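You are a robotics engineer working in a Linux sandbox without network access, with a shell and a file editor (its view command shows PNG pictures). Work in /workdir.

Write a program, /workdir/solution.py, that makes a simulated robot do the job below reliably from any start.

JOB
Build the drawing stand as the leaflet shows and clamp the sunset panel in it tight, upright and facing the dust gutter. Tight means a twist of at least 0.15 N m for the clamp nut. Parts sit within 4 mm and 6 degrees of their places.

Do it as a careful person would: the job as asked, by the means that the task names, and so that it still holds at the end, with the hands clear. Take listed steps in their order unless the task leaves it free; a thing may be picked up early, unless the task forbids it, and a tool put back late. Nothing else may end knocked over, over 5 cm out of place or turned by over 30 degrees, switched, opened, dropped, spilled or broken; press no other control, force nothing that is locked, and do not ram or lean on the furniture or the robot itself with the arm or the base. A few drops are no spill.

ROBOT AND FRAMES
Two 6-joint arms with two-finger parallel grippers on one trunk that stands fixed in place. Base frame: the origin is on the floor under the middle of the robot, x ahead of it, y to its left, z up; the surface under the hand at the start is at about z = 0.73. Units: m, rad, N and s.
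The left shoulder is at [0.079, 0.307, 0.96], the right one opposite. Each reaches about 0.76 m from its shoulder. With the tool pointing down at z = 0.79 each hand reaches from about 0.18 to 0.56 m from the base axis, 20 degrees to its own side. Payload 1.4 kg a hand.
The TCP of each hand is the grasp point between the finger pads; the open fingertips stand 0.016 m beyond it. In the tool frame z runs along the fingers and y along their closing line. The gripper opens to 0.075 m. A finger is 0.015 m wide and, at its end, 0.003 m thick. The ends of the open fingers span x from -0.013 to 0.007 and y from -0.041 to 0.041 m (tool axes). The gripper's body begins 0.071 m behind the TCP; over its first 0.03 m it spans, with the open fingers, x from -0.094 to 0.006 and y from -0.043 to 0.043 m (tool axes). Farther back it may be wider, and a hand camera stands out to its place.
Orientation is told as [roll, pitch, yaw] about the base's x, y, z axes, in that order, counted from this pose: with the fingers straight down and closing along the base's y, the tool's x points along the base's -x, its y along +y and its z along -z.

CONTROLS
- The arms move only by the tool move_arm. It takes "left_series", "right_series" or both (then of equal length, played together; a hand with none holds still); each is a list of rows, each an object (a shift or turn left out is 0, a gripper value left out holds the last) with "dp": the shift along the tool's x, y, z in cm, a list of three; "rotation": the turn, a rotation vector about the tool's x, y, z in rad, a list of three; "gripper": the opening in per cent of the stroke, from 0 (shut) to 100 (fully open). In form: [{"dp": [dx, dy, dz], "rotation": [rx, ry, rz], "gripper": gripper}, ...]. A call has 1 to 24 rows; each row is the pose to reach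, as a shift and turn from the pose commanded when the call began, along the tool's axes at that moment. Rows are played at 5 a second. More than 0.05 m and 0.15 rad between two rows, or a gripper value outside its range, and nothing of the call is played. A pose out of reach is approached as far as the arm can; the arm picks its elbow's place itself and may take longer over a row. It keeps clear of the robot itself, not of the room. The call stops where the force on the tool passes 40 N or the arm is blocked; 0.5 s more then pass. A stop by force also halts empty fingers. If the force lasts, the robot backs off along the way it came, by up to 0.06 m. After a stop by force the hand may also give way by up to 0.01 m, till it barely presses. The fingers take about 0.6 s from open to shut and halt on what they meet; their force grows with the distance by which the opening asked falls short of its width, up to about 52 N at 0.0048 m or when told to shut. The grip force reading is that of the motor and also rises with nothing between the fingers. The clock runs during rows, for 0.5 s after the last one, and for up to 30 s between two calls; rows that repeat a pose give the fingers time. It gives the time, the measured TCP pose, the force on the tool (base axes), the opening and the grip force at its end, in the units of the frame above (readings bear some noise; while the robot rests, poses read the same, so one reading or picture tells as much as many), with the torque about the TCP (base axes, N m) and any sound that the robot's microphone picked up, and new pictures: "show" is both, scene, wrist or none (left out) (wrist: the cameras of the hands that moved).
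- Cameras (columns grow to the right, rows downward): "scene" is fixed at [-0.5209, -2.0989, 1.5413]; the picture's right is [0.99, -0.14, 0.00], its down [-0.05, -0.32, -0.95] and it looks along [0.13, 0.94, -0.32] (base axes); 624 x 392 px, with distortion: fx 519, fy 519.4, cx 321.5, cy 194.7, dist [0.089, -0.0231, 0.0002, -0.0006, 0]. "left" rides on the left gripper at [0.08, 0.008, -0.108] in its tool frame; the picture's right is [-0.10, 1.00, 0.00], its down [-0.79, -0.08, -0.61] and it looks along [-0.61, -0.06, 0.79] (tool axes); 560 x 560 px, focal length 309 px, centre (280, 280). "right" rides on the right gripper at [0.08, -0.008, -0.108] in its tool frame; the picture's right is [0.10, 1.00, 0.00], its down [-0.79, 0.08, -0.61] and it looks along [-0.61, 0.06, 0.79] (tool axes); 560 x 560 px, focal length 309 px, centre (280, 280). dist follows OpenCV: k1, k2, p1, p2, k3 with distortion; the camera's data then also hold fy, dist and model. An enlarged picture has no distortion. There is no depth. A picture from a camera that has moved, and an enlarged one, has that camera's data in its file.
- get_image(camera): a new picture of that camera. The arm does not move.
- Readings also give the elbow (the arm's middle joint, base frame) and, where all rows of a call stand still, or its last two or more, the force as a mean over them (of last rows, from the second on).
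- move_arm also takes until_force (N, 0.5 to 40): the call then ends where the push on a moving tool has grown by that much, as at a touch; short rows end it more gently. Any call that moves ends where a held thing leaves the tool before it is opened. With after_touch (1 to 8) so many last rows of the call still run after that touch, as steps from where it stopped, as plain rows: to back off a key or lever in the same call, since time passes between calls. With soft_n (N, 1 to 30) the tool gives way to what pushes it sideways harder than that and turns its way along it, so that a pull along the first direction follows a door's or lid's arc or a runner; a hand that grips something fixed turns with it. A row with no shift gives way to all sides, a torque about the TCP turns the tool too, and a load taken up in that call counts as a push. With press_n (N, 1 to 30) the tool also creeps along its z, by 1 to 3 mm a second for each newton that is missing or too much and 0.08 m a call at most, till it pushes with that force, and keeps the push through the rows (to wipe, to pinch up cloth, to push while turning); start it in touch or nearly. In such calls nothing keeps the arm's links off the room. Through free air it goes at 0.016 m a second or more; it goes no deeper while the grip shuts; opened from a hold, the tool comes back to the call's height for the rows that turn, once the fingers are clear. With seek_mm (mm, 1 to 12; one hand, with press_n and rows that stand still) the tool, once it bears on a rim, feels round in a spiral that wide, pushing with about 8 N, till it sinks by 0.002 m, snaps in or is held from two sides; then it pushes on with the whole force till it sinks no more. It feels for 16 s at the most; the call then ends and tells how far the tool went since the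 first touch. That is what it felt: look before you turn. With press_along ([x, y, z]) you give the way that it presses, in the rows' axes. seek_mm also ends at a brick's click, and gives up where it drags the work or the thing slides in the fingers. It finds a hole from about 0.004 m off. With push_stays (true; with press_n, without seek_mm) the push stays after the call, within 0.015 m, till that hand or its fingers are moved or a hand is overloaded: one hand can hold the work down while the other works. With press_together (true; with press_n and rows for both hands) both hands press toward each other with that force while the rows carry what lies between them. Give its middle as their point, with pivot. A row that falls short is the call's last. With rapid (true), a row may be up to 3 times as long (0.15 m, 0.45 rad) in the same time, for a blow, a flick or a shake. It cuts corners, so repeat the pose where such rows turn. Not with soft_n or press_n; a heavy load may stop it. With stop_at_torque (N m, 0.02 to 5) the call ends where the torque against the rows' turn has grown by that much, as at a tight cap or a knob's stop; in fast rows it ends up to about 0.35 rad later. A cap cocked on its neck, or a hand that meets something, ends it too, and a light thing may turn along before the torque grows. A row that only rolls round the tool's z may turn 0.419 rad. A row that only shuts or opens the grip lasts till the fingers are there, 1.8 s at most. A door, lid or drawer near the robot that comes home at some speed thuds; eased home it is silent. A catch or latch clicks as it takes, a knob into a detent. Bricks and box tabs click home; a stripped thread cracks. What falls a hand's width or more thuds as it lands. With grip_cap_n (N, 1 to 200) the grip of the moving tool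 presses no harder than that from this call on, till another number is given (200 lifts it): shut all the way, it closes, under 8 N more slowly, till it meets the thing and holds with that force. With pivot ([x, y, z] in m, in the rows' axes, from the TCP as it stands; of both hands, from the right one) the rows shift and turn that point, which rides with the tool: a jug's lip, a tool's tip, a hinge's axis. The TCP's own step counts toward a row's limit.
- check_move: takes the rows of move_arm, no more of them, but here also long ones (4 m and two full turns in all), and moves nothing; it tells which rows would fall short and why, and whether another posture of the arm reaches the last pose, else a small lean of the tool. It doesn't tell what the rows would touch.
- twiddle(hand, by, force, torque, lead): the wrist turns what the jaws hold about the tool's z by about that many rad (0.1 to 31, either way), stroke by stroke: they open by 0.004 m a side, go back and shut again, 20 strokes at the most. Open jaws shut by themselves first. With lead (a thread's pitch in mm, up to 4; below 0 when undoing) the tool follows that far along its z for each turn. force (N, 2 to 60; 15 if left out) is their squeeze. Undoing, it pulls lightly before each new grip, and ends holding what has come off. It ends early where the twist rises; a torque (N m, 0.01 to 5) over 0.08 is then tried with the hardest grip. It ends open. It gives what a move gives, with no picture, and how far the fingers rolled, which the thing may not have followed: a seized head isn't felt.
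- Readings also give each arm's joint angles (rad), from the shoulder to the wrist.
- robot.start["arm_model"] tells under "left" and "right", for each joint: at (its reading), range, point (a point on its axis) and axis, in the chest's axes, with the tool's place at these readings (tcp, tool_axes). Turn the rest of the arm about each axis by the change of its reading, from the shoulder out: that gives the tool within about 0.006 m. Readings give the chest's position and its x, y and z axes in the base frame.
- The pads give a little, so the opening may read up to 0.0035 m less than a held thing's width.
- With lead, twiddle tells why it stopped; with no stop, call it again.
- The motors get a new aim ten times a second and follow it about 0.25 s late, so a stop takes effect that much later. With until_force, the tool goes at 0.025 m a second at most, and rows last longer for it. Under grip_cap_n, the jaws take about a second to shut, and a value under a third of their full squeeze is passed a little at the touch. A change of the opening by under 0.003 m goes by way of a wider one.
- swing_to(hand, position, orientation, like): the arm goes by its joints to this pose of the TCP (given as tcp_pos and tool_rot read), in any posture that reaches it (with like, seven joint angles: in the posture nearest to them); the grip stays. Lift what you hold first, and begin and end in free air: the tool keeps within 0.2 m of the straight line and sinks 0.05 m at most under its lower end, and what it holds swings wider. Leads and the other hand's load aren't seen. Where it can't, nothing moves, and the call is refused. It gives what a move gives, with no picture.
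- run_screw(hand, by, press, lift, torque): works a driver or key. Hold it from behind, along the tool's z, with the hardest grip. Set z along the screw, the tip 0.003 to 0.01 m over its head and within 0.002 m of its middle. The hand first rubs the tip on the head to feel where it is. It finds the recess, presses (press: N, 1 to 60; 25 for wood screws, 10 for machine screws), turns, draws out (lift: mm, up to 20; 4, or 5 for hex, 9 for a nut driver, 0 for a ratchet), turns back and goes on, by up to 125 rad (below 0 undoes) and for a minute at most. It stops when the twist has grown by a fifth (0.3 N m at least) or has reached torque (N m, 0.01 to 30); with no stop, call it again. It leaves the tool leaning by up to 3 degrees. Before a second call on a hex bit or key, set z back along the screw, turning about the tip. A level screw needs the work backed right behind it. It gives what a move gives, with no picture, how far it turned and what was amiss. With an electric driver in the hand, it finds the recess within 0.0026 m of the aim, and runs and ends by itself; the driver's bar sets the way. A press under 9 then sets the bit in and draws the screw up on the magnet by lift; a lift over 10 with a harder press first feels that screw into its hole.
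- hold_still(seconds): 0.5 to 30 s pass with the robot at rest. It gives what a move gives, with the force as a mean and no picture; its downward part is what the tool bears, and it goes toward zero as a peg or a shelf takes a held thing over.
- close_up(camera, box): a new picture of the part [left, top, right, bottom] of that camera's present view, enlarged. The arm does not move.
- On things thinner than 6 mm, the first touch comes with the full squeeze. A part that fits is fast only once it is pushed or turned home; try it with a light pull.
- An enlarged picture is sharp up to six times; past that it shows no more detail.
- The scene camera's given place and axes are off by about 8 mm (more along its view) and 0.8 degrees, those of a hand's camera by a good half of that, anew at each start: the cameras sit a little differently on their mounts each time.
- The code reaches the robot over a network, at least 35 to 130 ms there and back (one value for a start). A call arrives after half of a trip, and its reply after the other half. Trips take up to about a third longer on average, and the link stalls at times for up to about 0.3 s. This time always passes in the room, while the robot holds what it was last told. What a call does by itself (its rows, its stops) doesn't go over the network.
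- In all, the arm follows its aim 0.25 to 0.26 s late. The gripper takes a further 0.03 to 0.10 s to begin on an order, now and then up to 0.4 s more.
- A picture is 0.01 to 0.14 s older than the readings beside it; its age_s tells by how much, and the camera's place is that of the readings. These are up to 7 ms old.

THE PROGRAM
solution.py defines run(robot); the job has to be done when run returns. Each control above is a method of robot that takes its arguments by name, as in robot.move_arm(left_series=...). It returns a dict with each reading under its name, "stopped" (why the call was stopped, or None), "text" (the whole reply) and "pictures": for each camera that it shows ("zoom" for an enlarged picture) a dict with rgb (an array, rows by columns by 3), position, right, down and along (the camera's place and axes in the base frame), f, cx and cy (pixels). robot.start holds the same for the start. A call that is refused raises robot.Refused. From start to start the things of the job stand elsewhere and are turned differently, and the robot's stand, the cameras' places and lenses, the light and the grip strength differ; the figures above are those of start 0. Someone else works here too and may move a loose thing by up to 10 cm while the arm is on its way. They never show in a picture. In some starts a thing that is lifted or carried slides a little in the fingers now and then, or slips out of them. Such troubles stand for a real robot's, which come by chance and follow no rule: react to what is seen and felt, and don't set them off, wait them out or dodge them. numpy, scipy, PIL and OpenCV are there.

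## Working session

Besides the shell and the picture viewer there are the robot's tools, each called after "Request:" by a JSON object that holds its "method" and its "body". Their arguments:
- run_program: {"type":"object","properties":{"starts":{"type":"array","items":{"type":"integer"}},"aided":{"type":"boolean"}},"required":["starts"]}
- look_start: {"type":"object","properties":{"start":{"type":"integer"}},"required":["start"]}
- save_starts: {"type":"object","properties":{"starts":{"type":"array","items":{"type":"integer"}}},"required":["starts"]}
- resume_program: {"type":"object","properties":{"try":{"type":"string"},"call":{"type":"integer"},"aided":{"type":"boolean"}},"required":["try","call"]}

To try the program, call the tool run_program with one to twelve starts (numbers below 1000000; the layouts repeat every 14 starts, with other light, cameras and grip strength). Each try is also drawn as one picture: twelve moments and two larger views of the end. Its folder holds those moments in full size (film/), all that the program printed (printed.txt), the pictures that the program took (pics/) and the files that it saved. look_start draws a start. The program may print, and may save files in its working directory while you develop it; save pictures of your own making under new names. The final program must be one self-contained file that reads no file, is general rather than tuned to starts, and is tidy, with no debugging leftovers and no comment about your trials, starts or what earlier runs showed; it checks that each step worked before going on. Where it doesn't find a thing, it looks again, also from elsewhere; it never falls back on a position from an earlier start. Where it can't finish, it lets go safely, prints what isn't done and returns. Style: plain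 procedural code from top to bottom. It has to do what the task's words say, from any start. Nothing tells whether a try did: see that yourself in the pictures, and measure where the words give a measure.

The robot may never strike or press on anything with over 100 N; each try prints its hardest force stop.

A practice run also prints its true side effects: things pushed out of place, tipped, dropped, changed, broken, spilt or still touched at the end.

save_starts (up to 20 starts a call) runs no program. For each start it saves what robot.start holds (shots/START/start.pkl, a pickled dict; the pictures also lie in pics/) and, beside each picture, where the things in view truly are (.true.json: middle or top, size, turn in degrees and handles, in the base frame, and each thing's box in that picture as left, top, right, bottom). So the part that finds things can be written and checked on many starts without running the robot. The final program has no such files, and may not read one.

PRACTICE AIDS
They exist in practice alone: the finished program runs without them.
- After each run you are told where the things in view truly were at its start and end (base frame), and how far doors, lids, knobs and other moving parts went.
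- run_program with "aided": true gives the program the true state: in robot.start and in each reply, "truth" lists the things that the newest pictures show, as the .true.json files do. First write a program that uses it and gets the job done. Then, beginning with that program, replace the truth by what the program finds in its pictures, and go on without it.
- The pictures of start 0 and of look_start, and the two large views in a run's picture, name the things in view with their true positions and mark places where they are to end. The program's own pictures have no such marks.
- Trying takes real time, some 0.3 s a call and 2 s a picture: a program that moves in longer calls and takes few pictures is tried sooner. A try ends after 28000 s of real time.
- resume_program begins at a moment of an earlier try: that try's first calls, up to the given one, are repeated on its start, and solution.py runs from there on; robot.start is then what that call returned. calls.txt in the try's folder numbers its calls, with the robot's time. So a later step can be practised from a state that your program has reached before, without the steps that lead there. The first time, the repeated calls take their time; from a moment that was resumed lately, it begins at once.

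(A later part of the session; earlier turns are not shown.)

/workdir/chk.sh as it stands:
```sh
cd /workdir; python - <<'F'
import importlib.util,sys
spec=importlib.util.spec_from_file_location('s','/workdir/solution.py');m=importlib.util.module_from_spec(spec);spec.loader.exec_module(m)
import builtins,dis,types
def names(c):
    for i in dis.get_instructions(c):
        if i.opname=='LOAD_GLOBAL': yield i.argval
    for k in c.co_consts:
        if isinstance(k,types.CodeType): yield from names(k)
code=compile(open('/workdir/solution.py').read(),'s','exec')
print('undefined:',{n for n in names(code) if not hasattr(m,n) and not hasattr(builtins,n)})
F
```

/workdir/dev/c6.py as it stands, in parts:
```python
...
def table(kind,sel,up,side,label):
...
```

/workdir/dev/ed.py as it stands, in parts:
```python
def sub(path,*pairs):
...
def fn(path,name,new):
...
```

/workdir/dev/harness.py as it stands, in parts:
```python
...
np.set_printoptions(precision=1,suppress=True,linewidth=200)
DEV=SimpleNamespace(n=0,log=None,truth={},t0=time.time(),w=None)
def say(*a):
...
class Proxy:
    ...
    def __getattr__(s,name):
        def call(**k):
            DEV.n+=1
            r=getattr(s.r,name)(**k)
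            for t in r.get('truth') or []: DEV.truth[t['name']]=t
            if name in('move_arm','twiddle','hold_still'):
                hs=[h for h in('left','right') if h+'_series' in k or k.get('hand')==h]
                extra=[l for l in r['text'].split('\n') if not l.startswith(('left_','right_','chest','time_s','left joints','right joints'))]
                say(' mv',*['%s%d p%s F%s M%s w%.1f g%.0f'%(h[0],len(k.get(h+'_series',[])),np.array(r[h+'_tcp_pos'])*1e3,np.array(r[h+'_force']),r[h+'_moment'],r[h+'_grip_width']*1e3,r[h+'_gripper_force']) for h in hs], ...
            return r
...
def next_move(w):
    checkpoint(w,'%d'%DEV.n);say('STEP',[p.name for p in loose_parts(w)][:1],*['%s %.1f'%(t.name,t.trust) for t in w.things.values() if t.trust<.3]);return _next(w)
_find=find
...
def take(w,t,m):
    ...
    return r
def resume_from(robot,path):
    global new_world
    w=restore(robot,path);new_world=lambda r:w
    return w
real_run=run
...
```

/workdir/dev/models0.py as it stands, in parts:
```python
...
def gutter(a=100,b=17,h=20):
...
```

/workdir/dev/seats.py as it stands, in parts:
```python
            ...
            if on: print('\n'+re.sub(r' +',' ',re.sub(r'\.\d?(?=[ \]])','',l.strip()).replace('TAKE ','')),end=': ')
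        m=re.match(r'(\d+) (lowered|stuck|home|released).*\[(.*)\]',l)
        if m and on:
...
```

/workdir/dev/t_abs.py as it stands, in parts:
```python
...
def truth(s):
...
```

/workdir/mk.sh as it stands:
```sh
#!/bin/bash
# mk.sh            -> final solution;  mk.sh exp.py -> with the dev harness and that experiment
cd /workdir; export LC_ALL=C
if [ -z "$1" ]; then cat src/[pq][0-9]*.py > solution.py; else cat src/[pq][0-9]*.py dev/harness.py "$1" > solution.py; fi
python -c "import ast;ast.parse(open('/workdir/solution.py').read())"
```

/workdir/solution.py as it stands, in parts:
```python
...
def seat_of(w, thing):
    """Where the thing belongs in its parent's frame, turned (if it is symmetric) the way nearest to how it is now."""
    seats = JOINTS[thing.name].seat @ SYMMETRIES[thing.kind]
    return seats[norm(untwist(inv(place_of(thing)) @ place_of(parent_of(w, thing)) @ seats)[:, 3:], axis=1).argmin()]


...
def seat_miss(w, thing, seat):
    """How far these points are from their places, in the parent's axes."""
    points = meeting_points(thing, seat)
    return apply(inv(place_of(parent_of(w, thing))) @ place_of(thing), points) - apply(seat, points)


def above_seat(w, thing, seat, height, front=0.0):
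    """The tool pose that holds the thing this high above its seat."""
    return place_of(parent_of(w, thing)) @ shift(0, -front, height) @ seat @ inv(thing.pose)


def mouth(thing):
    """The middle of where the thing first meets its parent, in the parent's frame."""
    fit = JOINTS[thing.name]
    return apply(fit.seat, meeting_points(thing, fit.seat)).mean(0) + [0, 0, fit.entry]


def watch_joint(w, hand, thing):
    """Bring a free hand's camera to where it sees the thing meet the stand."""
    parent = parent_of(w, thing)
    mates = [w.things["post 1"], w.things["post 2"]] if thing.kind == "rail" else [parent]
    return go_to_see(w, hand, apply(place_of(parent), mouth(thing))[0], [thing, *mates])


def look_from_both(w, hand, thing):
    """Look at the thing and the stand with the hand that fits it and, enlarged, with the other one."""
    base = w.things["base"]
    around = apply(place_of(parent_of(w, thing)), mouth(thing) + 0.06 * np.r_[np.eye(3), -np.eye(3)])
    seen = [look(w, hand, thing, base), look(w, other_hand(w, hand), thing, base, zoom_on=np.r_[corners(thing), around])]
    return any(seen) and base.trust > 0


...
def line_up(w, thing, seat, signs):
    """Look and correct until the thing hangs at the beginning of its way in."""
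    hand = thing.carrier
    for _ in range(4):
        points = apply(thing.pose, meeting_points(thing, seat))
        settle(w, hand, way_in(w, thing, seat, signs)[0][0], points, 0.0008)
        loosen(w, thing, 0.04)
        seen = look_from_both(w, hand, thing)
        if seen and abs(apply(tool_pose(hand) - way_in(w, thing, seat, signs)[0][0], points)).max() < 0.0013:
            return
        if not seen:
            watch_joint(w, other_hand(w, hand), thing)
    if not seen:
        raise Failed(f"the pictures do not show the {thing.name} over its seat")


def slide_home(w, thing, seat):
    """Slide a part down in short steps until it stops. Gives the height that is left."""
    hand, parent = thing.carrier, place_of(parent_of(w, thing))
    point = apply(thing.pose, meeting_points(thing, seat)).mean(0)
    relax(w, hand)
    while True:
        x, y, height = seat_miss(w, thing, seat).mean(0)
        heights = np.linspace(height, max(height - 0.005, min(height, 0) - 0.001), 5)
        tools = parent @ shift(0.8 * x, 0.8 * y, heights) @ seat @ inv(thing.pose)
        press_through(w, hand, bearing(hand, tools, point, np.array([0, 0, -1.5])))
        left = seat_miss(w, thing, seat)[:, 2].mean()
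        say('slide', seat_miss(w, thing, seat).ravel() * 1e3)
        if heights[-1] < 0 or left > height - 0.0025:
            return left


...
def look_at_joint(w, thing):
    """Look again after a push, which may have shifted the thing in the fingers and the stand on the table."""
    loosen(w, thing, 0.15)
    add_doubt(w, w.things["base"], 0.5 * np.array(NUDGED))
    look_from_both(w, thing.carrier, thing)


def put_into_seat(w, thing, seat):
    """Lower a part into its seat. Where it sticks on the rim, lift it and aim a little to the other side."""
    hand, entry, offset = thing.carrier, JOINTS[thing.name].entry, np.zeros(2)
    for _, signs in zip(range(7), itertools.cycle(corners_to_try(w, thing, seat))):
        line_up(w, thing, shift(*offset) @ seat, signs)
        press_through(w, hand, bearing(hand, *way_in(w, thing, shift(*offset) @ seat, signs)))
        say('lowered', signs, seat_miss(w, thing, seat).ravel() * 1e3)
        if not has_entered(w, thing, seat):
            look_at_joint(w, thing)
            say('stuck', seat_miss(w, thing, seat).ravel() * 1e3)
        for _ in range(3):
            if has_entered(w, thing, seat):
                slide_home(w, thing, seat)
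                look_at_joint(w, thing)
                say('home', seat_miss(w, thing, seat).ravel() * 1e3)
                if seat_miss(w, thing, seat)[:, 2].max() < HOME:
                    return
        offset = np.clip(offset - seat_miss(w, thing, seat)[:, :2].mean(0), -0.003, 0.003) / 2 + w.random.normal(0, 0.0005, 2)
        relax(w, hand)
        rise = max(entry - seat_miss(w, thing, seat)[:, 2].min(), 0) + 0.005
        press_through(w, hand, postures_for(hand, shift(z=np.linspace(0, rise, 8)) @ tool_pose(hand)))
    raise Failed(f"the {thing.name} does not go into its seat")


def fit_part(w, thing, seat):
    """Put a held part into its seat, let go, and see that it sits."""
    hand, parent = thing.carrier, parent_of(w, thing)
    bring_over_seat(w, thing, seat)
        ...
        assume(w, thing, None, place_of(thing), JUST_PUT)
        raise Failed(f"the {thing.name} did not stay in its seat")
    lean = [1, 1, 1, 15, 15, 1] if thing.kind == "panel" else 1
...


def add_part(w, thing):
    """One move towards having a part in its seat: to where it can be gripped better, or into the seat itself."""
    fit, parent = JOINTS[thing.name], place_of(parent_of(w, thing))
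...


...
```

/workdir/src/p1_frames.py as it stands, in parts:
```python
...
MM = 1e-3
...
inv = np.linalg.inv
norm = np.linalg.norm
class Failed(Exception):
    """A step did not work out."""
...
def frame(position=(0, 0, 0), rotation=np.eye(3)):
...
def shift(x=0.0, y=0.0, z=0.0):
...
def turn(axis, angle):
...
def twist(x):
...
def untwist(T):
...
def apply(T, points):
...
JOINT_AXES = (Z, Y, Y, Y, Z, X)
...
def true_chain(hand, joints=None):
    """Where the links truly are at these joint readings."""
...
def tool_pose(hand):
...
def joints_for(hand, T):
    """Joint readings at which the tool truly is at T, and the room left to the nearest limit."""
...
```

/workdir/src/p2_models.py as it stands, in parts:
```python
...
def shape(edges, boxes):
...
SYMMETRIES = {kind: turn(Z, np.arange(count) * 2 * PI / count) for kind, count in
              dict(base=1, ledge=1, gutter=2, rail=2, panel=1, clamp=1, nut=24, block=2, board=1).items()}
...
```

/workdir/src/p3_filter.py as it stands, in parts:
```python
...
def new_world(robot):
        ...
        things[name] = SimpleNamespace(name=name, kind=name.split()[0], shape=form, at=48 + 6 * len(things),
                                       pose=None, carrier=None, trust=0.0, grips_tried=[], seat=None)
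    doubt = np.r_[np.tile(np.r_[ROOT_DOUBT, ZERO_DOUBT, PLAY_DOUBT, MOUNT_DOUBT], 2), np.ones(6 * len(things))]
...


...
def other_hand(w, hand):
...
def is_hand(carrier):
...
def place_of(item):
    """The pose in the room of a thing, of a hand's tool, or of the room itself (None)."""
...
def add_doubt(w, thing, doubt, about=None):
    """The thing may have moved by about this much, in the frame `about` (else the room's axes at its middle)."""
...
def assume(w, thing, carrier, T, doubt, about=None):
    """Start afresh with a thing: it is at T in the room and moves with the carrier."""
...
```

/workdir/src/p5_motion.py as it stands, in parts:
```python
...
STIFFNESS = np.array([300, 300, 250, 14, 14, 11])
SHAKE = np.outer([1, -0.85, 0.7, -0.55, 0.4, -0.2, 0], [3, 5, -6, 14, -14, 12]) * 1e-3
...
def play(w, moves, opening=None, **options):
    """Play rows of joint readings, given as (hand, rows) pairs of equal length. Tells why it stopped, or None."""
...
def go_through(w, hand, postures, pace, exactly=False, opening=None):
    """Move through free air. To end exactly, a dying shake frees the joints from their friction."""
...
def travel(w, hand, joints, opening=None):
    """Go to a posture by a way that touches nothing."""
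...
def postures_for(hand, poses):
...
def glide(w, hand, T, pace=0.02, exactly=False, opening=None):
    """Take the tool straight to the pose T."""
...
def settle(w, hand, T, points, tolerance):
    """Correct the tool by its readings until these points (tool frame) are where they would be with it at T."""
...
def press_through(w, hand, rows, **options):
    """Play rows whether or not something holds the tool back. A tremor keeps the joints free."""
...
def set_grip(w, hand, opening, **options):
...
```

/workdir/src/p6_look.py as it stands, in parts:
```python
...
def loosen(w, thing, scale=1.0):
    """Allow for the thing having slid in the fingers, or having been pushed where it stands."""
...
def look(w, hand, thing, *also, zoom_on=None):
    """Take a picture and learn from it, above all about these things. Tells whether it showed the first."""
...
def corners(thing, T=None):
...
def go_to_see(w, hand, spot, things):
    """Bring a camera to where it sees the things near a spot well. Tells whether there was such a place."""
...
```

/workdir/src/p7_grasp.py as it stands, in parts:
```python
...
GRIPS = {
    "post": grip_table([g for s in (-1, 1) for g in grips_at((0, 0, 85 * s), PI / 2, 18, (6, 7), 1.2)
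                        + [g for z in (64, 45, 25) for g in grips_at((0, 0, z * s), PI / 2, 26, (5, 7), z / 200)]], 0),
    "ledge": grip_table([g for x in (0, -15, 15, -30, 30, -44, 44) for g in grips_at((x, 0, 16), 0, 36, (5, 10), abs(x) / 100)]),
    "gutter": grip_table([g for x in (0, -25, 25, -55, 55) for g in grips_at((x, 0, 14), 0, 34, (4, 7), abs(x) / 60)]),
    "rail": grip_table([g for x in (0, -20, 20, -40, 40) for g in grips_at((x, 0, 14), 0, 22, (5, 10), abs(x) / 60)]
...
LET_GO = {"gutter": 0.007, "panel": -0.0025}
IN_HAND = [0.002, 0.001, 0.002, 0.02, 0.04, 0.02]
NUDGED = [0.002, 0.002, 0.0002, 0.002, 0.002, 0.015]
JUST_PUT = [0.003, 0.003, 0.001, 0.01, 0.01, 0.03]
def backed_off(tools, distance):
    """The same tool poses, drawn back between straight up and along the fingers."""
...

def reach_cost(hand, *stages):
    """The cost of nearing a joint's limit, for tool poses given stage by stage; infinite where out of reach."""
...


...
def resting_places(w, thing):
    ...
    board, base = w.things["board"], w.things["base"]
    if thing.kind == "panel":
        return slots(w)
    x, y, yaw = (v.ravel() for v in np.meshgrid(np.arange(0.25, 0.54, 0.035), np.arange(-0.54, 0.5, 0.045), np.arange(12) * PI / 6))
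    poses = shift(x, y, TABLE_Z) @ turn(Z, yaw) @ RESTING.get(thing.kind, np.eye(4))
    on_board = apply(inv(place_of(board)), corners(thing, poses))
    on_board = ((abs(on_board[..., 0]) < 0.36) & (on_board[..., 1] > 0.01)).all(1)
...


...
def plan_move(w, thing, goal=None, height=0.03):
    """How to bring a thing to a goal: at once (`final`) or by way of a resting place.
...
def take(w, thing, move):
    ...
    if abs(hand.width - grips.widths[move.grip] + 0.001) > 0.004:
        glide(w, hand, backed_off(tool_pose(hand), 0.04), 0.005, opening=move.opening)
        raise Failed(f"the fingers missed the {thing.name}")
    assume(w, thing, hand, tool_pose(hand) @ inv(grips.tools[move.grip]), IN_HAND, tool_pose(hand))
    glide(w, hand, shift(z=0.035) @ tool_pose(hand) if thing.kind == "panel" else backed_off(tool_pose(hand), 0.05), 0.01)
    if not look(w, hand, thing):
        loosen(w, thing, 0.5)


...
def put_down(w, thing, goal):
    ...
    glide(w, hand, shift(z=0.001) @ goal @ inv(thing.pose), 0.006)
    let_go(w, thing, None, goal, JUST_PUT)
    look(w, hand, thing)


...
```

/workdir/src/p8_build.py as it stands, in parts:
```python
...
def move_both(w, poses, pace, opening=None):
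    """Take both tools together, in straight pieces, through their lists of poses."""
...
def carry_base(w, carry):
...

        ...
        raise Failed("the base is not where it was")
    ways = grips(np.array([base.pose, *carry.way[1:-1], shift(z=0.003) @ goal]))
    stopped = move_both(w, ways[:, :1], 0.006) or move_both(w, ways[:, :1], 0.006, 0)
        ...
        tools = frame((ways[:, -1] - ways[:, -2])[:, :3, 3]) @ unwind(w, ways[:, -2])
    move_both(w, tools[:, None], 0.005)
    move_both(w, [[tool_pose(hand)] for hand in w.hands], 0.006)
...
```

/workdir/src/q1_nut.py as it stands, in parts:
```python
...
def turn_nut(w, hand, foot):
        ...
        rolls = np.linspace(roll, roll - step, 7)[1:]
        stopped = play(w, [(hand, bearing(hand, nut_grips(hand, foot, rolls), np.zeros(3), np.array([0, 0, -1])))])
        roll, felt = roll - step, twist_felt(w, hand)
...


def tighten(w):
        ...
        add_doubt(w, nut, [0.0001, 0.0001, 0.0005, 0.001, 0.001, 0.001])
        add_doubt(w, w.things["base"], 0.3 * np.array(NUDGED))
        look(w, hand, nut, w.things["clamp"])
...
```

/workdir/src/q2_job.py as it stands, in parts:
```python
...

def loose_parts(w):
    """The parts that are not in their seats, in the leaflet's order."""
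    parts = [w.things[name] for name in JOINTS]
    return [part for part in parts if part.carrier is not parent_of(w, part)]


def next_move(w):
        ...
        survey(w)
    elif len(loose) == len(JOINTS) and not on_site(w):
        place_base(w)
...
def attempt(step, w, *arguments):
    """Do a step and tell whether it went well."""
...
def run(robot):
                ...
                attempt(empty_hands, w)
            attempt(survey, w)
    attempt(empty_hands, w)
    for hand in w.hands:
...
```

```bash
cd /workdir; for f in runs/0[34]*/dev.txt; do grep -B3 -A1 "slipped out" $f | grep -v "^--" | sed "s|^|$(basename $(dirname $f)) |" | cut -c1-150 | grep -v LOOK; done | head -90
```

```text
031_start15 68  mv r11 p[ 472.2 -291.1  759.1] F[-0.1  0.6  1.2] M[0.0, -0.02, -0.02] w50.0 g0   
031_start15 69  mv r1 p[ 472.5 -291.3  759.2] F[-0.2  0.   2. ] M[0.09, -0.02, -0.01] w25.1 g60   
031_start15 70  mv r6 p[ 474.2 -306.8  802.1] F[-0.2  0.3  0. ] M[-0.05, 0.02, -0.02] w0.0 g42  stopped in row 6 (right hand): the held thing left the
031_start15 70 PRINT Trouble: the post 1 slipped out of the fingers
031_start15 70    at run > next_move > next_move > add_part > take > take > glide > go_through > play > check_holds
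031_start15 188  mv r11 p[ 489.1 -133.9  757.4] F[0.9 1.1 1. ] M[-0.03, 0.0, -0.01] w41.6 g0   
031_start15 189  mv r1 p[ 487.8 -133.2  756.7] F[ 2.7  1.  -0.5] M[0.04, 0.03, -0.01] w17.0 g60   
031_start15 190  mv r6 p[ 485.6 -134.   803.6] F[ 0.1  0.1 -1.4] M[0.04, -0.02, 0.01] w0.0 g46   
031_start15 190 PRINT Trouble: the post 1 slipped out of the fingers
031_start15 190    at run > next_move > next_move > add_part > take > take > glide > go_through > play > check_holds
031_start16 144 in hand [-0.5 -0.2  4.  -1.9  1.2  0.9]
031_start16 145  mv r24 p[ 427.2 -151.  1137. ] F[ 1.6 -0.2  0. ] M[0.01, 0.04, 0.07] w17.1 g57   
031_start16 146  mv r11 p[ 382.1 -143.6 1065. ] F[-0.5  0.7 -0.6] M[-0.04, 0.0, -0.02] w0.0 g43  stopped in row 8 (right hand): the held thing left th
031_start16 146 PRINT Trouble: the post 2 slipped out of the fingers
031_start16 146    at run > next_move > next_move > add_part > fit_part > bring_over_seat > travel > go_through > play > check_holds
032_start18 51  mv r11 p[ 467.1 -150.3  752.5] F[-2.4 -1.5  0.9] M[-0.03, 0.01, 0.06] w45.1 g0   
032_start18 52  mv r1 p[ 466.3 -150.8  752.7] F[2.6 1.7 2.2] M[0.03, 0.04, 0.04] w17.0 g53   
032_start18 53  mv r6 p[ 463.2 -136.2  796.9] F[-0.4  0.1 -0.5] M[0.02, -0.02, 0.05] w0.0 g40  stopped in row 6 (right hand): the held thing left the 
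032_start18 53 PRINT Trouble: the post 1 slipped out of the fingers
032_start18 53    at run > next_move > next_move > add_part > take > take > glide > go_through > play > check_holds
042_start19 35 in hand [ 2.3 -0.1  0.3 -2.7  2.2  0.9]
042_start19 36  mv l24 p[304.9 159.4 793.6] F[ 0.1 -0.4  0.4] M[0.0, 0.03, 0.02] w0.0 g41  stopped in row 24 (left hand): the held thing left the tool
042_start19 36 PRINT Trouble: the ledge slipped out of the fingers
042_start19 36    at attempt > next_move > next_move > place_base > put_down > travel > go_through > play > check_holds
042_start19 243 PRINT Trouble: a pose is out of the right arm's reach
042_start19 243    at attempt > next_move > next_move > add_part > fit_part > bring_over_seat > postures_for
042_start19 244  mv r13 p[ 290.  -314.2  798.4] F[ 0.3 -0.8  0.2] M[-0.03, -0.02, 0.02] w0.0 g42  stopped in row 1 (right hand): the held thing left t
042_start19 244 PRINT Trouble: the rail slipped out of the fingers
042_start19 244    at attempt > empty_hands > put_aside > put_down > travel > go_through > play > check_holds
042_start24 430  mv r10 p[ 387.4 -259.3  747. ] F[1.7 0.7 5.6] M[-0.03, -0.19, -0.03] w50.8 g0   stops so far: 1, the hardest at 44 N
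042_start24 431  mv r1 p[ 389.5 -259.6  746.2] F[0.6 0.5 3.3] M[-0.03, -0.05, -0.01] w26.7 g60   stops so far: 1, the hardest at 44 N
042_start24 432  mv r6 p[ 393.3 -256.1  789.2] F[ 0.6 -0.4  0.6] M[-0.04, 0.04, 0.02] w0.0 g45  stopped in row 6 (right hand): the held thing left the
042_start24 432 PRINT Trouble: the nut slipped out of the fingers
042_start24 432    at attempt > next_move > next_move > add_part > take > take > glide > go_through > play > check_holds
042_start26 226 in hand [-0.1  0.   0.   1.6  3.6 -0.8]
042_start26 227  mv l24 p[426.1 176.3 824.5] F[-2.7  0.6  0.4] M[0.03, -0.01, -0.02] w0.0 g41  stopped in row 8 (left hand): the held thing left the t
042_start26 227 PRINT Trouble: the ledge slipped out of the fingers
042_start26 227    at attempt > next_move > next_move > add_part > fit_part > bring_over_seat > travel > go_through > play > check_holds
042_start26 909  mv r10 p[ 460.5 -219.1  757.3] F[-1.4  0.1  0. ] M[-0.02, 0.05, -0.01] w45.6 g0   
042_start26 910  mv r1 p[ 460.4 -219.1  757.2] F[-0.3  0.9  0.1] M[0.02, -0.01, 0.0] w21.3 g54   
042_start26 911  mv r6 p[ 461.  -218.7  805.1] F[-1.2 -0.3 -0.7] M[0.02, 0.0, 0.04] w0.0 g40   
042_start26 911 PRINT Trouble: the rail slipped out of the fingers
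042_start26 911    at attempt > next_move > next_move > add_part > take > take > glide > go_through > play > check_holds
043_start34 845  mv r19 p[ 318.8 -107.5  982.9] F[2.6 0.3 0.3] M[0.0, 0.02, -0.01] w0.0 g43  stopped in row 14 (right hand): the held thing left the t
043_start34 845 PRINT Trouble: the nut slipped out of the fingers
043_start34 845    at attempt > next_move > next_move > add_part > fit_part > put_into_seat > put_into_seat > line_up > settle > glide > go_through > 
```

```bash
cd /workdir; cp -r src tmp/src_043; cat > src/p9_fit.py <<'EOF'
# ---------------------------------------------------------------- fitting the parts

def joint(parent, seat, entry):
    """A part's seat on its parent, and how far above it the two first meet (mm)."""
    return SimpleNamespace(parent=parent, seat=frame(np.array(seat) * MM), entry=entry * MM)


def filled_in(*stages):
    """Columns of numbers that run evenly from stage to stage. Each stage begins with the number of its row."""
    rows, *columns = np.transpose(stages)
    return np.array([np.interp(np.arange(rows[-1] + 1), rows, column) for column in columns])


JOINTS = {"post 1": joint("base", (-70, 40, 105), 20),
          "post 2": joint("base", (70, 40, 105), 20),
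          "ledge": joint("base", (0, 12, 30), 14),
          "gutter": joint("base", (0, -35, 25.2), 4.8),
          "rail": joint("base", (0, 40, 180), 20),
          "panel": joint("ledge", (0, 10, 8.5), 15.5),
          "clamp": joint("rail", (0, -7.6, 10), 25),
          "nut": joint("rail", (0, 0, 38), 9)}
# Ways into a seat: how far the leading point is behind its place and over the rim (mm), how far the part leans
# to the front (rad), and how hard it is pushed down (N). The panel's leading corner sweeps across the groove.
STRAIGHT_IN = filled_in((0, 0, 2.5, 0, 0), (4, 0, -0.2, 0, 0.8), (9, 0, -0.8, 0, 2), (19, 0, -1.5, 0, 2), (23, 0, -4, 0, 1.6))
CORNER_FIRST = filled_in((0, 2.5, 2.5, 0.14, 0), (4, 2.5, -1.5, 0.14, 0.5), (13, -3.5, -3, 0.14, 1.2),
                         (19, -1.5, -4, 0.03, 1.5), (23, 0, -5, 0, 1.2))
PANEL_SLANT = 0.06
HOME = 0.0022
SEATED = np.array([0.0004, 0.0004, 0.0002, 0.003, 0.003, 0.006])


def parent_of(w, thing):
    return w.things[JOINTS[thing.name].parent]


def seat_of(w, thing):
    """Where the thing belongs in its parent's frame, turned (if it is symmetric) the way nearest to how it is now."""
    seats = JOINTS[thing.name].seat @ SYMMETRIES[thing.kind]
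    return seats[norm(untwist(inv(place_of(thing)) @ place_of(parent_of(w, thing)) @ seats)[:, 3:], axis=1).argmin()]


def meeting_points(thing, seat):
    """Points, in the thing's frame, where it meets its parent: the lowest, if it comes aslant."""
    if thing.kind in ("clamp", "nut"):
        return apply(inv(seat), JOINTS["nut"].seat[:3, 3] + 0.008 * np.array([[1, 0, 0], [-1, 0, 0]]))
    heights = corners(thing, seat)[:, 2]
    return corners(thing, np.eye(4))[heights < heights.min() + 0.001]


def seat_miss(w, thing, seat):
    """How far these points are from their places, in the parent's axes."""
    points = meeting_points(thing, seat)
    return apply(inv(place_of(parent_of(w, thing))) @ place_of(thing), points) - apply(seat, points)


def above_seat(w, thing, seat, height, front=0.0):
    """The tool pose that holds the thing this high above its seat."""
    return place_of(parent_of(w, thing)) @ shift(0, -front, height) @ seat @ inv(thing.pose)


def mouth(thing, seat):
    """The middle of where the thing first meets its parent, in the parent's frame."""
    return apply(seat, meeting_points(thing, seat)).mean(0) + [0, 0, JOINTS[thing.name].entry]


def gripped_end(thing):
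    """Towards which end (-1 or 1) of its own x axis a thing is held."""
    return math.copysign(1, inv(thing.pose)[0, 3])


def watch_joint(w, hand, thing):
    """Bring a free hand's camera to where it sees the thing meet the stand."""
    parent = parent_of(w, thing)
    mates = [w.things["post 1"], w.things["post 2"]] if thing.kind == "rail" else [parent]
    return go_to_see(w, hand, apply(place_of(parent), mouth(thing, JOINTS[thing.name].seat))[0], [thing, *mates])


def look_from_both(w, hand, thing):
    """Look at the thing and the stand with the hand that fits it and, enlarged, with the other one."""
    base = w.things["base"]
    around = apply(place_of(parent_of(w, thing)), mouth(thing, JOINTS[thing.name].seat) + 0.06 * np.r_[np.eye(3), -np.eye(3)])
    seen = [look(w, hand, thing, base), look(w, other_hand(w, hand), thing, base, zoom_on=np.r_[corners(thing), around])]
    return any(seen) and base.trust > 0


def bring_over_seat(w, thing, seat):
    hand, entry = thing.carrier, JOINTS[thing.name].entry
    front = 0.04 if thing.kind in ("ledge", "panel") else 0
    travel(w, hand, postures_for(hand, above_seat(w, thing, seat, entry + 0.018, front)))
    loosen(w, thing, 0.3)
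    look(w, hand, thing)
    glide(w, hand, above_seat(w, thing, seat, entry + 0.01), 0.008, True)
    watch_joint(w, other_hand(w, hand), thing)
    look_from_both(w, hand, thing)


def line_up(w, thing, seat, start):
    """Look and correct until the thing hangs at `start`, in its parent's frame."""
    hand = thing.carrier
    for _ in range(4):
        points = apply(thing.pose, meeting_points(thing, seat))
        settle(w, hand, above_seat(w, thing, start, 0), points, 0.0008)
        loosen(w, thing, 0.04)
        seen = look_from_both(w, hand, thing)
        if seen and abs(apply(tool_pose(hand) - above_seat(w, thing, start, 0), points)).max() < 0.0013:
            return
        if not seen:
            watch_joint(w, other_hand(w, hand), thing)
    if not seen:
        raise Failed(f"the pictures do not show the {thing.name} over its seat")


def enter(w, thing, seat):
    """Line a part up over its seat and feel the way past the rim."""
    hand, point = thing.carrier, meeting_points(thing, seat).mean(0)
    back, height, lean, push = CORNER_FIRST if thing.kind == "panel" else STRAIGHT_IN
    way = shift(0, back * MM, height * MM) @ frame(mouth(thing, seat)) @ turn(X, lean) @ frame(rotation=seat[:3, :3]) @ frame(-point)
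    line_up(w, thing, seat, way[0])
    press_through(w, hand, bearing(hand, above_seat(w, thing, way, 0), apply(thing.pose, point)[0], push))


def has_entered(w, thing, seat):
    miss = seat_miss(w, thing, seat)
    return miss[:, 2].mean() < JOINTS[thing.name].entry - 0.0012 and abs(miss[:, :2]).max() < 0.006


def slide_home(w, thing, seat):
    """Slide a part down in short steps until it stops."""
    hand, point = thing.carrier, apply(thing.pose, meeting_points(thing, seat)).mean(0)
    relax(w, hand)
    while True:
        x, y, height = seat_miss(w, thing, seat).mean(0)
        heights = np.linspace(height, max(height - 0.005, min(height, 0) - 0.001), 5)
        press_through(w, hand, bearing(hand, above_seat(w, thing, shift(0.8 * x, 0.8 * y) @ seat, heights), point, 1.5))
        say('slide', seat_miss(w, thing, seat).ravel() * 1e3)
        if heights[-1] < 0 or seat_miss(w, thing, seat)[:, 2].mean() > height - 0.0025:
            return


def look_at_joint(w, thing):
    """Look again after a push, which may have shifted the thing in the fingers and the stand on the table."""
    loosen(w, thing, 0.15)
    add_doubt(w, w.things["base"], 0.5 * NUDGED)
    look_from_both(w, thing.carrier, thing)


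def aslant(thing, seat):
    """How a part comes down into its seat. The panel leads with its gripped corner; the groove then guides the rest."""
    if thing.kind != "panel":
        return seat
    corner = shift(gripped_end(thing) * thing.shape.bounds[0, 1])
    return seat @ corner @ turn(Y, gripped_end(thing) * PANEL_SLANT) @ inv(corner)


def put_into_seat(w, thing, seat):
    """Lower a part into its seat. Where it sticks on the rim, lift it and aim a little to the other side."""
    hand, slanted, offset = thing.carrier, aslant(thing, seat), np.zeros(2)
    for count in range(7):
        enter(w, thing, shift(*offset) @ slanted)
        say('lowered', seat_miss(w, thing, slanted).ravel() * 1e3)
        if not has_entered(w, thing, slanted):
            look_at_joint(w, thing)
            say('stuck', seat_miss(w, thing, slanted).ravel() * 1e3)
        if has_entered(w, thing, slanted) and slanted is not seat:
            slide_home(w, thing, slanted)
        for _ in range(3):
            if has_entered(w, thing, slanted):
                slide_home(w, thing, seat)
                look_at_joint(w, thing)
                say('home', seat_miss(w, thing, seat).ravel() * 1e3)
                if seat_miss(w, thing, seat)[:, 2].max() < HOME:
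                    return
        offset = np.clip(offset - seat_miss(w, thing, slanted)[:, :2].mean(0), -0.003, 0.003) / 2 + w.random.normal(0, 0.0005, 2)
        relax(w, hand)
        rise = max(JOINTS[thing.name].entry - seat_miss(w, thing, seat)[:, 2].min(), 0) + 0.005
        press_through(w, hand, postures_for(hand, shift(z=np.linspace(0, rise, 8)) @ tool_pose(hand)))
        if count % 2:
            watch_joint(w, other_hand(w, hand), thing)
    raise Failed(f"the {thing.name} does not go into its seat")


def ease_gutter_in(w, gutter, seat):
    """Let the light gutter find its shallow recess by its own weight.

    It is set down a little behind and beside its place, nudged forward by a finger, and drawn along to the recess's end.
    """
    hand, base, held = gutter.carrier, w.things["base"], inv(gutter.pose)
    beside, loose = -gripped_end(gutter) * seat[0, 0], GRIPS["gutter"].widths[0] + 0.004

    def move(*stages):
        x, y, z = filled_in(*stages) * MM
        press_through(w, hand, postures_for(hand, place_of(base) @ shift(beside * x, y, z) @ seat @ held))

    line_up(w, gutter, seat, shift(0.006 * beside, 0.002, 0.0075) @ seat)
    move((0, 6, 2, 7.5), (3, 6, 2, 4.5))
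    assume(w, gutter, base, place_of(base) @ seat, JUST_PUT)
    set_grip(w, hand, loose)
    move((0, 6, 2, 4.5), (2, 6, 0, 2), (9, 6, -7, 2), (11, 6, -7, 2), (15, 6, -0.5, 2))
    set_grip(w, hand, 0)
    move((0, 6, -0.5, 2), (9, -6.5, 0, 2), (11, -6.5, 0, 2))
    relax(w, hand)
    set_grip(w, hand, loose)
    move((0, -1, 0, 2), (4, -1, 5, 2), (10, -1, -5, 2), (14, -1, 0, 2))


def fit_part(w, thing, seat):
    """Put a held part into its seat and let go."""
    hand, parent = thing.carrier, parent_of(w, thing)
    bring_over_seat(w, thing, seat)
    if thing.kind == "gutter":
        ease_gutter_in(w, thing, seat)
    else:
        put_into_seat(w, thing, seat)
    doubt = [0.003, 0.002, 0.0015, 0.05, 0.015, 0.015] if thing.kind == "gutter" else 4 * SEATED
    assume(w, thing, parent, place_of(parent) @ JOINTS[thing.name].seat, doubt)
    let_go(w, hand, thing)


def seems_seated(w, thing):
    miss = seat_miss(w, thing, seat_of(w, thing))
    return abs(miss).max() < 0.008 and miss[:, 2].max() < (0.0032 if thing.kind == "gutter" else 0.004)


def check_seat(w, thing):
    """Look, if need be from several places, whether a part that was let go sits where it belongs."""
    hand, parent = last_holder(w, thing), parent_of(w, thing)
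    add_doubt(w, w.things["base"], NUDGED)
    for count in range(3):
        if count:
            watch_joint(w, other_hand(w, hand), thing)
        seen = look_from_both(w, hand, thing)
        say('released', seen, seat_miss(w, thing, seat_of(w, thing)).ravel() * 1e3)
        if seems_seated(w, thing) and (seen or count and thing.trust > 0.3):
            lean = [1, 1, 1, 15, 15, 1] if thing.kind == "panel" else 1
            assume(w, thing, parent, place_of(parent) @ JOINTS[thing.name].seat, lean * SEATED, place_of(thing))
            thing.sits = True
            return
    assume(w, thing, None, place_of(thing), JUST_PUT)
    raise Failed(f"the {thing.name} did not stay in its seat")


def add_part(w, thing):
    """One move towards having a part in its seat: to where it can be gripped better, or into the seat itself."""
    fit, parent = JOINTS[thing.name], place_of(parent_of(w, thing))
    if not is_hand(thing.carrier):
        move = plan_move(w, thing, parent @ fit.seat, fit.entry + 0.018)
        thing.seat = inv(parent) @ move.goal
        take(w, thing, move)
        if not move.final:
            put_down(w, thing, move.goal)
            return
    fit_part(w, thing, thing.seat)


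EOF
cd dev; cat > /tmp/e.py <<'EOF'
from ed import *
sub('p3','grips_tried=[], seat=None)','grips_tried=[], seat=None, sits=False)')
sub('p7','NUDGED = [0.002, 0.002, 0.0002, 0.002, 0.002, 0.015]','NUDGED = np.array([0.002, 0.002, 0.0002, 0.002, 0.002, 0.015])',
 '''    let_go(w, thing, None, goal, JUST_PUT)
''','''    assume(w, thing, None, goal, JUST_PUT)
    let_go(w, hand, thing)
''',
'''        glide(w, hand, backed_off(tool_pose(hand), 0.04), 0.005, opening=move.opening)
''','''        withdraw(w, hand, 0.04, 0.005, move.opening)
''',
'''    glide(w, hand, shift(z=0.035) @ tool_pose(hand) if thing.kind == "panel" else backed_off(tool_pose(hand), 0.05), 0.01)
''','''    if thing.kind == "panel":
        glide(w, hand, shift(z=0.035) @ tool_pose(hand), 0.01)
    else:
        withdraw(w, hand, 0.05)
''')
fn('p7','let_go','''
def last_holder(w, thing):
    return next(hand for hand in w.hands if hand.name == thing.grips_tried[-1][0])


def let_go(w, hand, thing):
    set_grip(w, hand, GRIPS[thing.kind].widths[thing.grips_tried[-1][1]] + max(LET_GO.get(thing.kind, 0.012), 0))
    withdraw(w, hand, 0.04)
''')
sub('p7','''def reach_cost(hand''','''def withdraw(w, hand, distance, pace=0.01, opening=None):
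    """Draw the hand back, as far as the arm can."""
    joints, room = joints_for(hand, backed_off(tool_pose(hand), np.linspace(0, distance, 4)[1:, None]))
    go_through(w, hand, joints[:max(np.cumprod(room > -0.02).sum(), 1)], pace, opening=opening)


def reach_cost(hand''')
fn('p5','bearing','''
def bearing(hand, poses, point, push):
    """Rows that hold the tool at these poses while a point of it (tool frame) pushes down on something this hard."""
    rows = postures_for(hand, poses)
    frames = true_chain(hand, rows)
    at = frames[6][:, :3, :3] @ point + frames[6][:, :3, 3]
    torques = [push * np.cross(at - F[:, :3, 3], F[:, :3, axis])[:, 2] for F, axis in zip(frames, JOINT_AXES)]
    return rows + np.transpose(torques) / STIFFNESS


def relax(w, hand):
    """Stop pressing: aim the tool at where it is."""
    play(w, [(hand, list(hand.joints + 0.6 * SHAKE))])
''')
sub('q1','np.zeros(3), np.array([0, 0, -1]))','np.zeros(3), 1)','0.3 * np.array(NUDGED)','0.3 * NUDGED')
sub('p8','shift(z=0.003) @ goal]))','shift(z=0.003 + 0.04 * norm(goal[:2, 2])) @ goal]))','move_both(w, tools[:, None], 0.005)','move_both(w, tools[:, None], 0.003)')
fn('q2','loose_parts','''
def loose_parts(w):
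    """The parts that are not known to sit in their seats, in the leaflet's order."""
    return [w.things[name] for name in JOINTS if not w.things[name].sits]
''')
sub('q2','''    elif len(loose) == len(JOINTS)''','''    elif loose and loose[0].carrier is parent_of(w, loose[0]):
        check_seat(w, loose[0])
    elif len(loose) == len(JOINTS)''','''            attempt(survey, w)
''','''            troubles += 0 if attempt(survey, w) else 3
''')
EOF
python /tmp/e.py; grep -n "LET_GO" /workdir/src/*.py; grep -h "released" -B8 /workdir/runs/043_start28/dev.txt | grep " mv " | cut -c1-120 | head -50
```

```text
/workdir/src/p7_grasp.py:32:LET_GO = {"gutter": 0.007, "panel": -0.0025}
/workdir/src/p7_grasp.py:102:    openings = grips.widths[chosen] + LET_GO.get(thing.kind, 0.012)
/workdir/src/p7_grasp.py:230:    set_grip(w, hand, hand.width + max(LET_GO.get(thing.kind, 0.012), 0) + 0.001)
73  mv r1 p[360.3 -30.1 908.5] F[ 0.1  0.5 -0.3] M[0.0, 0.0, 0.02] w38.4 g0   
74  mv r6 p[344.  -27.7 944.7] F[-0.2 -2.1 -2.2] M[0.03, 0.0, 0.03] w38.4 g0   
107  mv r1 p[ 360.4 -171.6  903.7] F[-0.8 -1.2  0.3] M[0.0, 0.0, 0.04] w38.4 g0   
108  mv r6 p[ 344.  -171.6  940.2] F[ 1.1 -0.3 -2. ] M[0.01, -0.05, 0.02] w38.4 g0   
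171  mv l1 p[340.6 -68.2 785.5] F[0.1 1.3 0. ] M[-0.02, 0.0, -0.01] w48.8 g0   
172  mv l6 p[341.4 -64.6 825. ] F[ 1.1 -2.3 -0.5] M[0.0, -0.02, -0.01] w48.8 g0   
269  mv l1 p[291.6 -99.5 781.1] F[ 1.2 -3.   4.6] M[0.06, -0.07, 0.02] w41.2 g0   
270  mv l6 p[291.7 -95.9 818.6] F[-0.3 -0.3 -0.6] M[0.01, -0.02, 0.03] w41.2 g0   
299  mv r1 p[ 365.3 -102.4  927. ] F[ 0.2  0.2 -0.2] M[-0.01, 0.02, 0.04] w34.4 g0   
300  mv r6 p[ 366.2 -106.8  966.6] F[ 0.7  0.3 -1.5] M[0.0, -0.01, -0.07] w34.4 g0   
432  mv r1 p[ 346.5 -187.   826.1] F[ 0.3 -0.6 -0.2] M[0.01, 0.01, 0.03] w7.2 g0   
433  mv r6 p[ 347.8 -205.8  864.7] F[-0.2 -0.4 -0.7] M[0.03, 0.0, 0.01] w7.2 g0   
489  mv l1 p[359.7 -89.9 934.2] F[ 0.3 -0.2  0.9] M[-0.07, -0.02, 0.0] w65.6 g0   
490  mv l6 p[360.1 -72.3 969.2] F[-0.3 -0.7 -1.3] M[-0.02, -0.04, 0.04] w65.6 g0   
527  mv r1 p[ 364.8 -100.7  965.3] F[ 0.5 -0.4 -0.6] M[0.0, 0.02, -0.01] w37.6 g0   
528  mv r6 p[ 362.5  -98.5 1004. ] F[ 0.3 -0.4 -0.7] M[0.05, 0.01, -0.02] w37.6 g0   Traceback (most recent call last):
  File "/tmp/e.py", line 1, in <module>
    from ed import *
ModuleNotFoundError: No module named 'ed'
```

```bash
cd /workdir/dev; PYTHONPATH=. python /tmp/e.py && python - <<'EOF'
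from ed import *
sub('p7','max(LET_GO.get(thing.kind, 0.012), 0))','max(LET_GO.get(thing.kind, 0.012), 0.0012))')
sub('p9','press_through(w, hand, postures_for(hand, place_of(base) @ shift(beside * x, y, z) @ seat @ held))','press_through(w, hand, joints_for(hand, place_of(base) @ shift(beside * x, y, z) @ seat @ held)[0])')
sub('dev/harness.py','''            DEV.n+=1
''','''            DEV.n+=1
            if time.time()-DEV.t0>DEV.cap: raise TimeoutError('dev cap')
''','t0=time.time(),w=None)','t0=time.time(),w=None,cap=3000)','''def resume_from(''','''def truth(*names):
    b=DEV.truth.get('stand base')
    for n in names:
        t=DEV.truth.get(n)
        if t and b: say('TRUTH',n,(turn(Z,-math.radians(b['yaw']))[:3,:3]@(np.array(t['centre'])-b['centre']))*1e3,'yaw',t['yaw']-b['yaw'],'tilt',t['tilt'],t['foot_top_z'],'base',b['centre'],b['yaw'])
def resume_from(''')
EOF
cat > e4.py <<'EOF'
_put=put_into_seat
def put_into_seat(w,thing,seat):
    for k in range(3 if thing.kind=='panel' else 0):
        b=w.random.uniform(-1,1,6)*[.001,.0015,.001,0,0,.012]*(k>0);say('BIAS',b*1e3)
        DEV.bias=b;_put(w,thing,seat);truth('sunset panel');relax(w,thing.carrier)
        press_through(w,thing.carrier,postures_for(thing.carrier,shift(z=np.linspace(0,.024,8))@tool_pose(thing.carrier)))
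    DEV.bias=np.zeros(6)
    _put(w,thing,seat)
DEV.bias=np.zeros(6)
_enter=enter
def enter(w,thing,seat): _enter(w,thing,seat@twist(DEV.bias))
_check=check_seat
def check_seat(w,g):
    for k in range(5 if g.kind=='gutter' and len(g.grips_tried)<3 and not hasattr(DEV,'done') else 0):
        DEV.done=1
        attempt(_check,w,g);truth('dust gutter');g.sits=False
        hand,G=last_holder(w,g),GRIPS['gutter'].tools[g.grips_tried[-1][1]]
        glide(w,hand,place_of(w.things['base'])@g.seat@G,0.008,True);set_grip(w,hand,0)
        assume(w,g,hand,tool_pose(hand)@inv(G),IN_HAND,tool_pose(hand));glide(w,hand,shift(z=.02)@tool_pose(hand),.01)
        b=w.random.uniform(-1,1,6)*[.003,.0015,.0015,0,.006,.008];say('BIAS',b*1e3)
        fit_part(w,g,g.seat@twist(b))
    _check(w,g);truth({'gutter':'dust gutter','panel':'sunset panel'}.get(g.kind))
    if g.kind=='panel': raise KeyboardInterrupt
def experiment(robot):
    DEV.cap=2200
    try: real_run(Proxy(robot))
    except KeyboardInterrupt: pass
EOF
cd ..; ./mk.sh dev/e4.py; ./chk.sh
```

```text
undefined: set()
```

Request:
{"method": "run_program", "body": {"starts": [26,27,28,34], "aided": true}}

```text
start 26: the program ran to its end; ended at 1073 s after 642 calls; force stops 0; side effects: none; picture: runs/044_start26/film.png
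truly, at the start (base frame, m): stand base middle [0.439, -0.037, 0.761], turned 16.0 degrees; stand post middle [0.467, -0.275, 0.748], turned -180.0 degrees; stand post middle [0.523, -0.275, 0.748], turned -180.0 degrees; head rail middle [0.745, -0.348, 0.762], turned 94.0 degrees; grooved ledge middle [0.477, 0.235, 0.751], turned -90.0 degrees; dust gutter middle [0.598, 0.248, 0.749], turned -106.0 degrees; sunset panel middle [0.659, -0.225, 0.829], turned -90.0 degrees; panel clamp middle [0.359, 0.212, 0.741], turned -99.0 degrees; clamp nut middle [0.549, -0.407, 0.739], turned 103.0 degrees; press nut middle [0.485, 0.4, 0.737], turned -90.0 degrees; press nut middle [0.485, 0.47, 0.737], turned -90.0 degrees; rammer middle [0.552, 0.435, 0.756], turned -90.0 degrees; rammer middle [0.552, 0.383, 0.756], turned -90.0 degrees; rammer middle [0.552, 0.487, 0.756], turned -90.0 degrees; rammer holder middle [0.575, 0.435, 0.74], turned -90.0 degrees; rammer middle [0.598, 0.409, 0.756], turned -90.0 degrees
truly, at the end (base frame, m): stand base middle [0.327, -0.098, 0.752], turned -88.0 degrees; stand post middle [0.37, -0.167, 0.835], turned -88.0 degrees; stand post middle [0.365, -0.027, 0.835], turned -87.0 degrees; head rail middle [0.368, -0.097, 0.933], turned -88.0 degrees; grooved ledge middle [0.339, -0.098, 0.772], turned -88.0 degrees; dust gutter middle [0.293, -0.099, 0.765], turned -88.0 degrees; sunset panel middle [0.349, -0.099, 0.85], turned -88.0 degrees; panel clamp middle [0.359, 0.212, 0.741], turned -99.0 degrees; clamp nut middle [0.549, -0.407, 0.739], turned 103.0 degrees; slotted block middle [0.631, -0.219, 0.753], turned -108.0 degrees; drawing board middle [0.682, -0.025, 0.734], turned -90.0 degrees; jumbo pastel middle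 [0.45, -0.152, 0.43], turned -93.0 degrees
Trouble: the gutter did not stay in its seat

start 27: the program ran to its end; ended at 1455 s after 848 calls; force stops 0; side effects: te panel is still touched; picture: runs/044_start27/film.png
truly, at the start (base frame, m): stand base middle [0.525, 0.053, 0.761], turned 3.0 degrees; stand post middle [0.483, -0.192, 0.748], turned -179.0 degrees; stand post middle [0.539, -0.191, 0.748], turned -179.0 degrees; head rail middle [0.604, -0.332, 0.761], turned -81.0 degrees; grooved ledge middle [0.346, 0.259, 0.742], turned -126.0 degrees; dust gutter middle [0.484, 0.337, 0.749], turned 105.0 degrees; sunset panel middle [0.674, -0.138, 0.829], turned -89.0 degrees; panel clamp middle [0.673, 0.201, 0.75], turned 101.0 degrees; clamp nut middle [0.334, -0.026, 0.737], turned -49.0 degrees
truly, at the end (base frame, m): stand base middle [0.332, -0.101, 0.752], turned -88.0 degrees; stand post middle [0.374, -0.17, 0.835], turned -89.0 degrees; stand post middle [0.37, -0.031, 0.835], turned -88.0 degrees; head rail middle [0.372, -0.1, 0.933], turned -88.0 degrees; grooved ledge middle [0.344, -0.101, 0.772], turned -88.0 degrees; dust gutter middle [0.296, -0.103, 0.765], turned -88.0 degrees; sunset panel middle [0.355, -0.096, 0.866], turned -88.0 degrees; panel clamp middle [0.673, 0.201, 0.75], turned 101.0 degrees; clamp nut middle [0.322, 0.09, 0.737], turned -60.0 degrees; slotted block middle [0.656, -0.139, 0.753], turned -78.0 degrees; drawing board middle [0.693, 0.062, 0.734], turned -89.0 degrees
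Trouble: the base is not where it was
Trouble: the panel does not go into its seat
^^^^^^^^^^^^
  File "solution.py", line 1901, in slide_home
    relax(w, hand)
    ~~~~~^^^^^^^^^
  File "solution.py", line 1002, in relax
    play(w, [(hand, list(hand.joints + 0.6 * SHAKE))])
    ~~~~^^^^^^^^^^^^^^^^^^^^^^^^^^^^^^^^^^^^^^^^^^^^^^
  File "solution.py", line 912, in play
    take_reading(w, w.robot.move_arm(**series, **options))
                    ~~~~~~~~~~~~~~~~^^^^^^^^^^^^^^^^^^^^^
  File "solution.py", line 2168, in call
    if time.time()-DEV.t0>DEV.cap: raise TimeoutError('dev cap')
                                   ^^^^^^^^^^^^^^^^^^^^^^^^^^^^^
TimeoutError: dev cap

start 28: the program ran to its end; ended at 1263 s after 744 calls; force stops 0; side effects: te panel is still touched; picture: runs/044_start28/film.png
truly, at the start (base frame, m): stand base middle [0.411, 0.019, 0.759], turned -160.0 degrees; stand post middle [0.467, -0.275, 0.748], turned -180.0 degrees; stand post middle [0.523, -0.275, 0.748], turned -180.0 degrees; head rail middle [0.579, -0.275, 0.762], turned -90.0 degrees; grooved ledge middle [0.409, 0.205, 0.749], turned -175.0 degrees; dust gutter middle [0.545, 0.235, 0.749], turned -90.0 degrees; sunset panel middle [0.659, -0.225, 0.829], turned -90.0 degrees; panel clamp middle [0.672, 0.112, 0.75], turned 14.0 degrees; clamp nut middle [0.592, -0.464, 0.737], turned 171.0 degrees; press nut middle [0.485, 0.4, 0.737], turned -90.0 degrees; press nut middle [0.485, 0.47, 0.737], turned -90.0 degrees; rammer middle [0.552, 0.435, 0.756], turned -90.0 degrees; rammer middle [0.552, 0.383, 0.756], turned -90.0 degrees; rammer middle [0.552, 0.487, 0.756], turned -90.0 degrees; rammer holder middle [0.575, 0.435, 0.74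], turned -90.0 degrees; rammer middle [0.598, 0.409, 0.756], turned -90.0 degrees
truly, at the end (base frame, m): stand base middle [0.327, -0.1, 0.752], turned -90.0 degrees; stand post middle [0.367, -0.17, 0.835], turned -90.0 degrees; stand post middle [0.367, -0.03, 0.835], turned -89.0 degrees; head rail middle [0.367, -0.1, 0.933], turned -90.0 degrees; grooved ledge middle [0.339, -0.101, 0.772], turned -90.0 degrees; dust gutter middle [0.291, -0.101, 0.765], turned 90.0 degrees; sunset panel middle [0.349, -0.102, 0.85], turned -90.0 degrees; panel clamp middle [0.672, 0.112, 0.75], turned 14.0 degrees; clamp nut middle [0.592, -0.464, 0.737], turned 171.0 degrees; slotted block middle [0.629, -0.218, 0.753], turned -109.0 degrees; drawing board middle [0.682, -0.025, 0.734], turned -90.0 degrees; jumbo pastel middle [0.45, -0.152, 0.43], turned -93.0 degrees
Trouble: the panel does not go into its seat

start 34: the program ran to its end; ended at 984 s after 565 calls; force stops 0; side effects: te panel is still touched; picture: runs/044_start34/film.png
truly, at the start (base frame, m): stand base middle [0.344, -0.092, 0.76], turned 6.0 degrees; stand post middle [0.379, -0.329, 0.748], turned 177.0 degrees; stand post middle [0.435, -0.332, 0.748], turned 177.0 degrees; head rail middle [0.491, -0.335, 0.762], turned -93.0 degrees; grooved ledge middle [0.547, -0.016, 0.751], turned -78.0 degrees; dust gutter middle [0.31, 0.127, 0.744], turned -121.0 degrees; sunset panel middle [0.573, -0.29, 0.829], turned -93.0 degrees; panel clamp middle [0.495, 0.254, 0.75], turned 20.0 degrees; clamp nut middle [0.648, -0.433, 0.746], turned 121.0 degrees; drawing board middle [0.607, -0.091, 0.734], turned -93.0 degrees; press nut middle [0.435, 0.35,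 0.737], turned -90.0 degrees; rammer middle [0.502, 0.333, 0.756], turned -90.0 degrees
truly, at the end (base frame, m): stand base middle [0.291, -0.098, 0.752], turned -91.0 degrees; stand post middle [0.332, -0.029, 0.835], turned -90.0 degrees; stand post middle [0.331, -0.169, 0.835], turned -91.0 degrees; head rail middle [0.331, -0.099, 0.933], turned -91.0 degrees; grooved ledge middle [0.303, -0.099, 0.772], turned -91.0 degrees; dust gutter middle [0.255, -0.098, 0.765], turned -91.0 degrees; sunset panel middle [0.313, -0.101, 0.85], turned -90.0 degrees; clamp nut middle [0.648, -0.433, 0.746], turned 121.0 degrees; slotted block middle [0.56, -0.289, 0.753], turned -100.0 degrees; drawing board middle [0.607, -0.091, 0.734], turned -93.0 degrees
```

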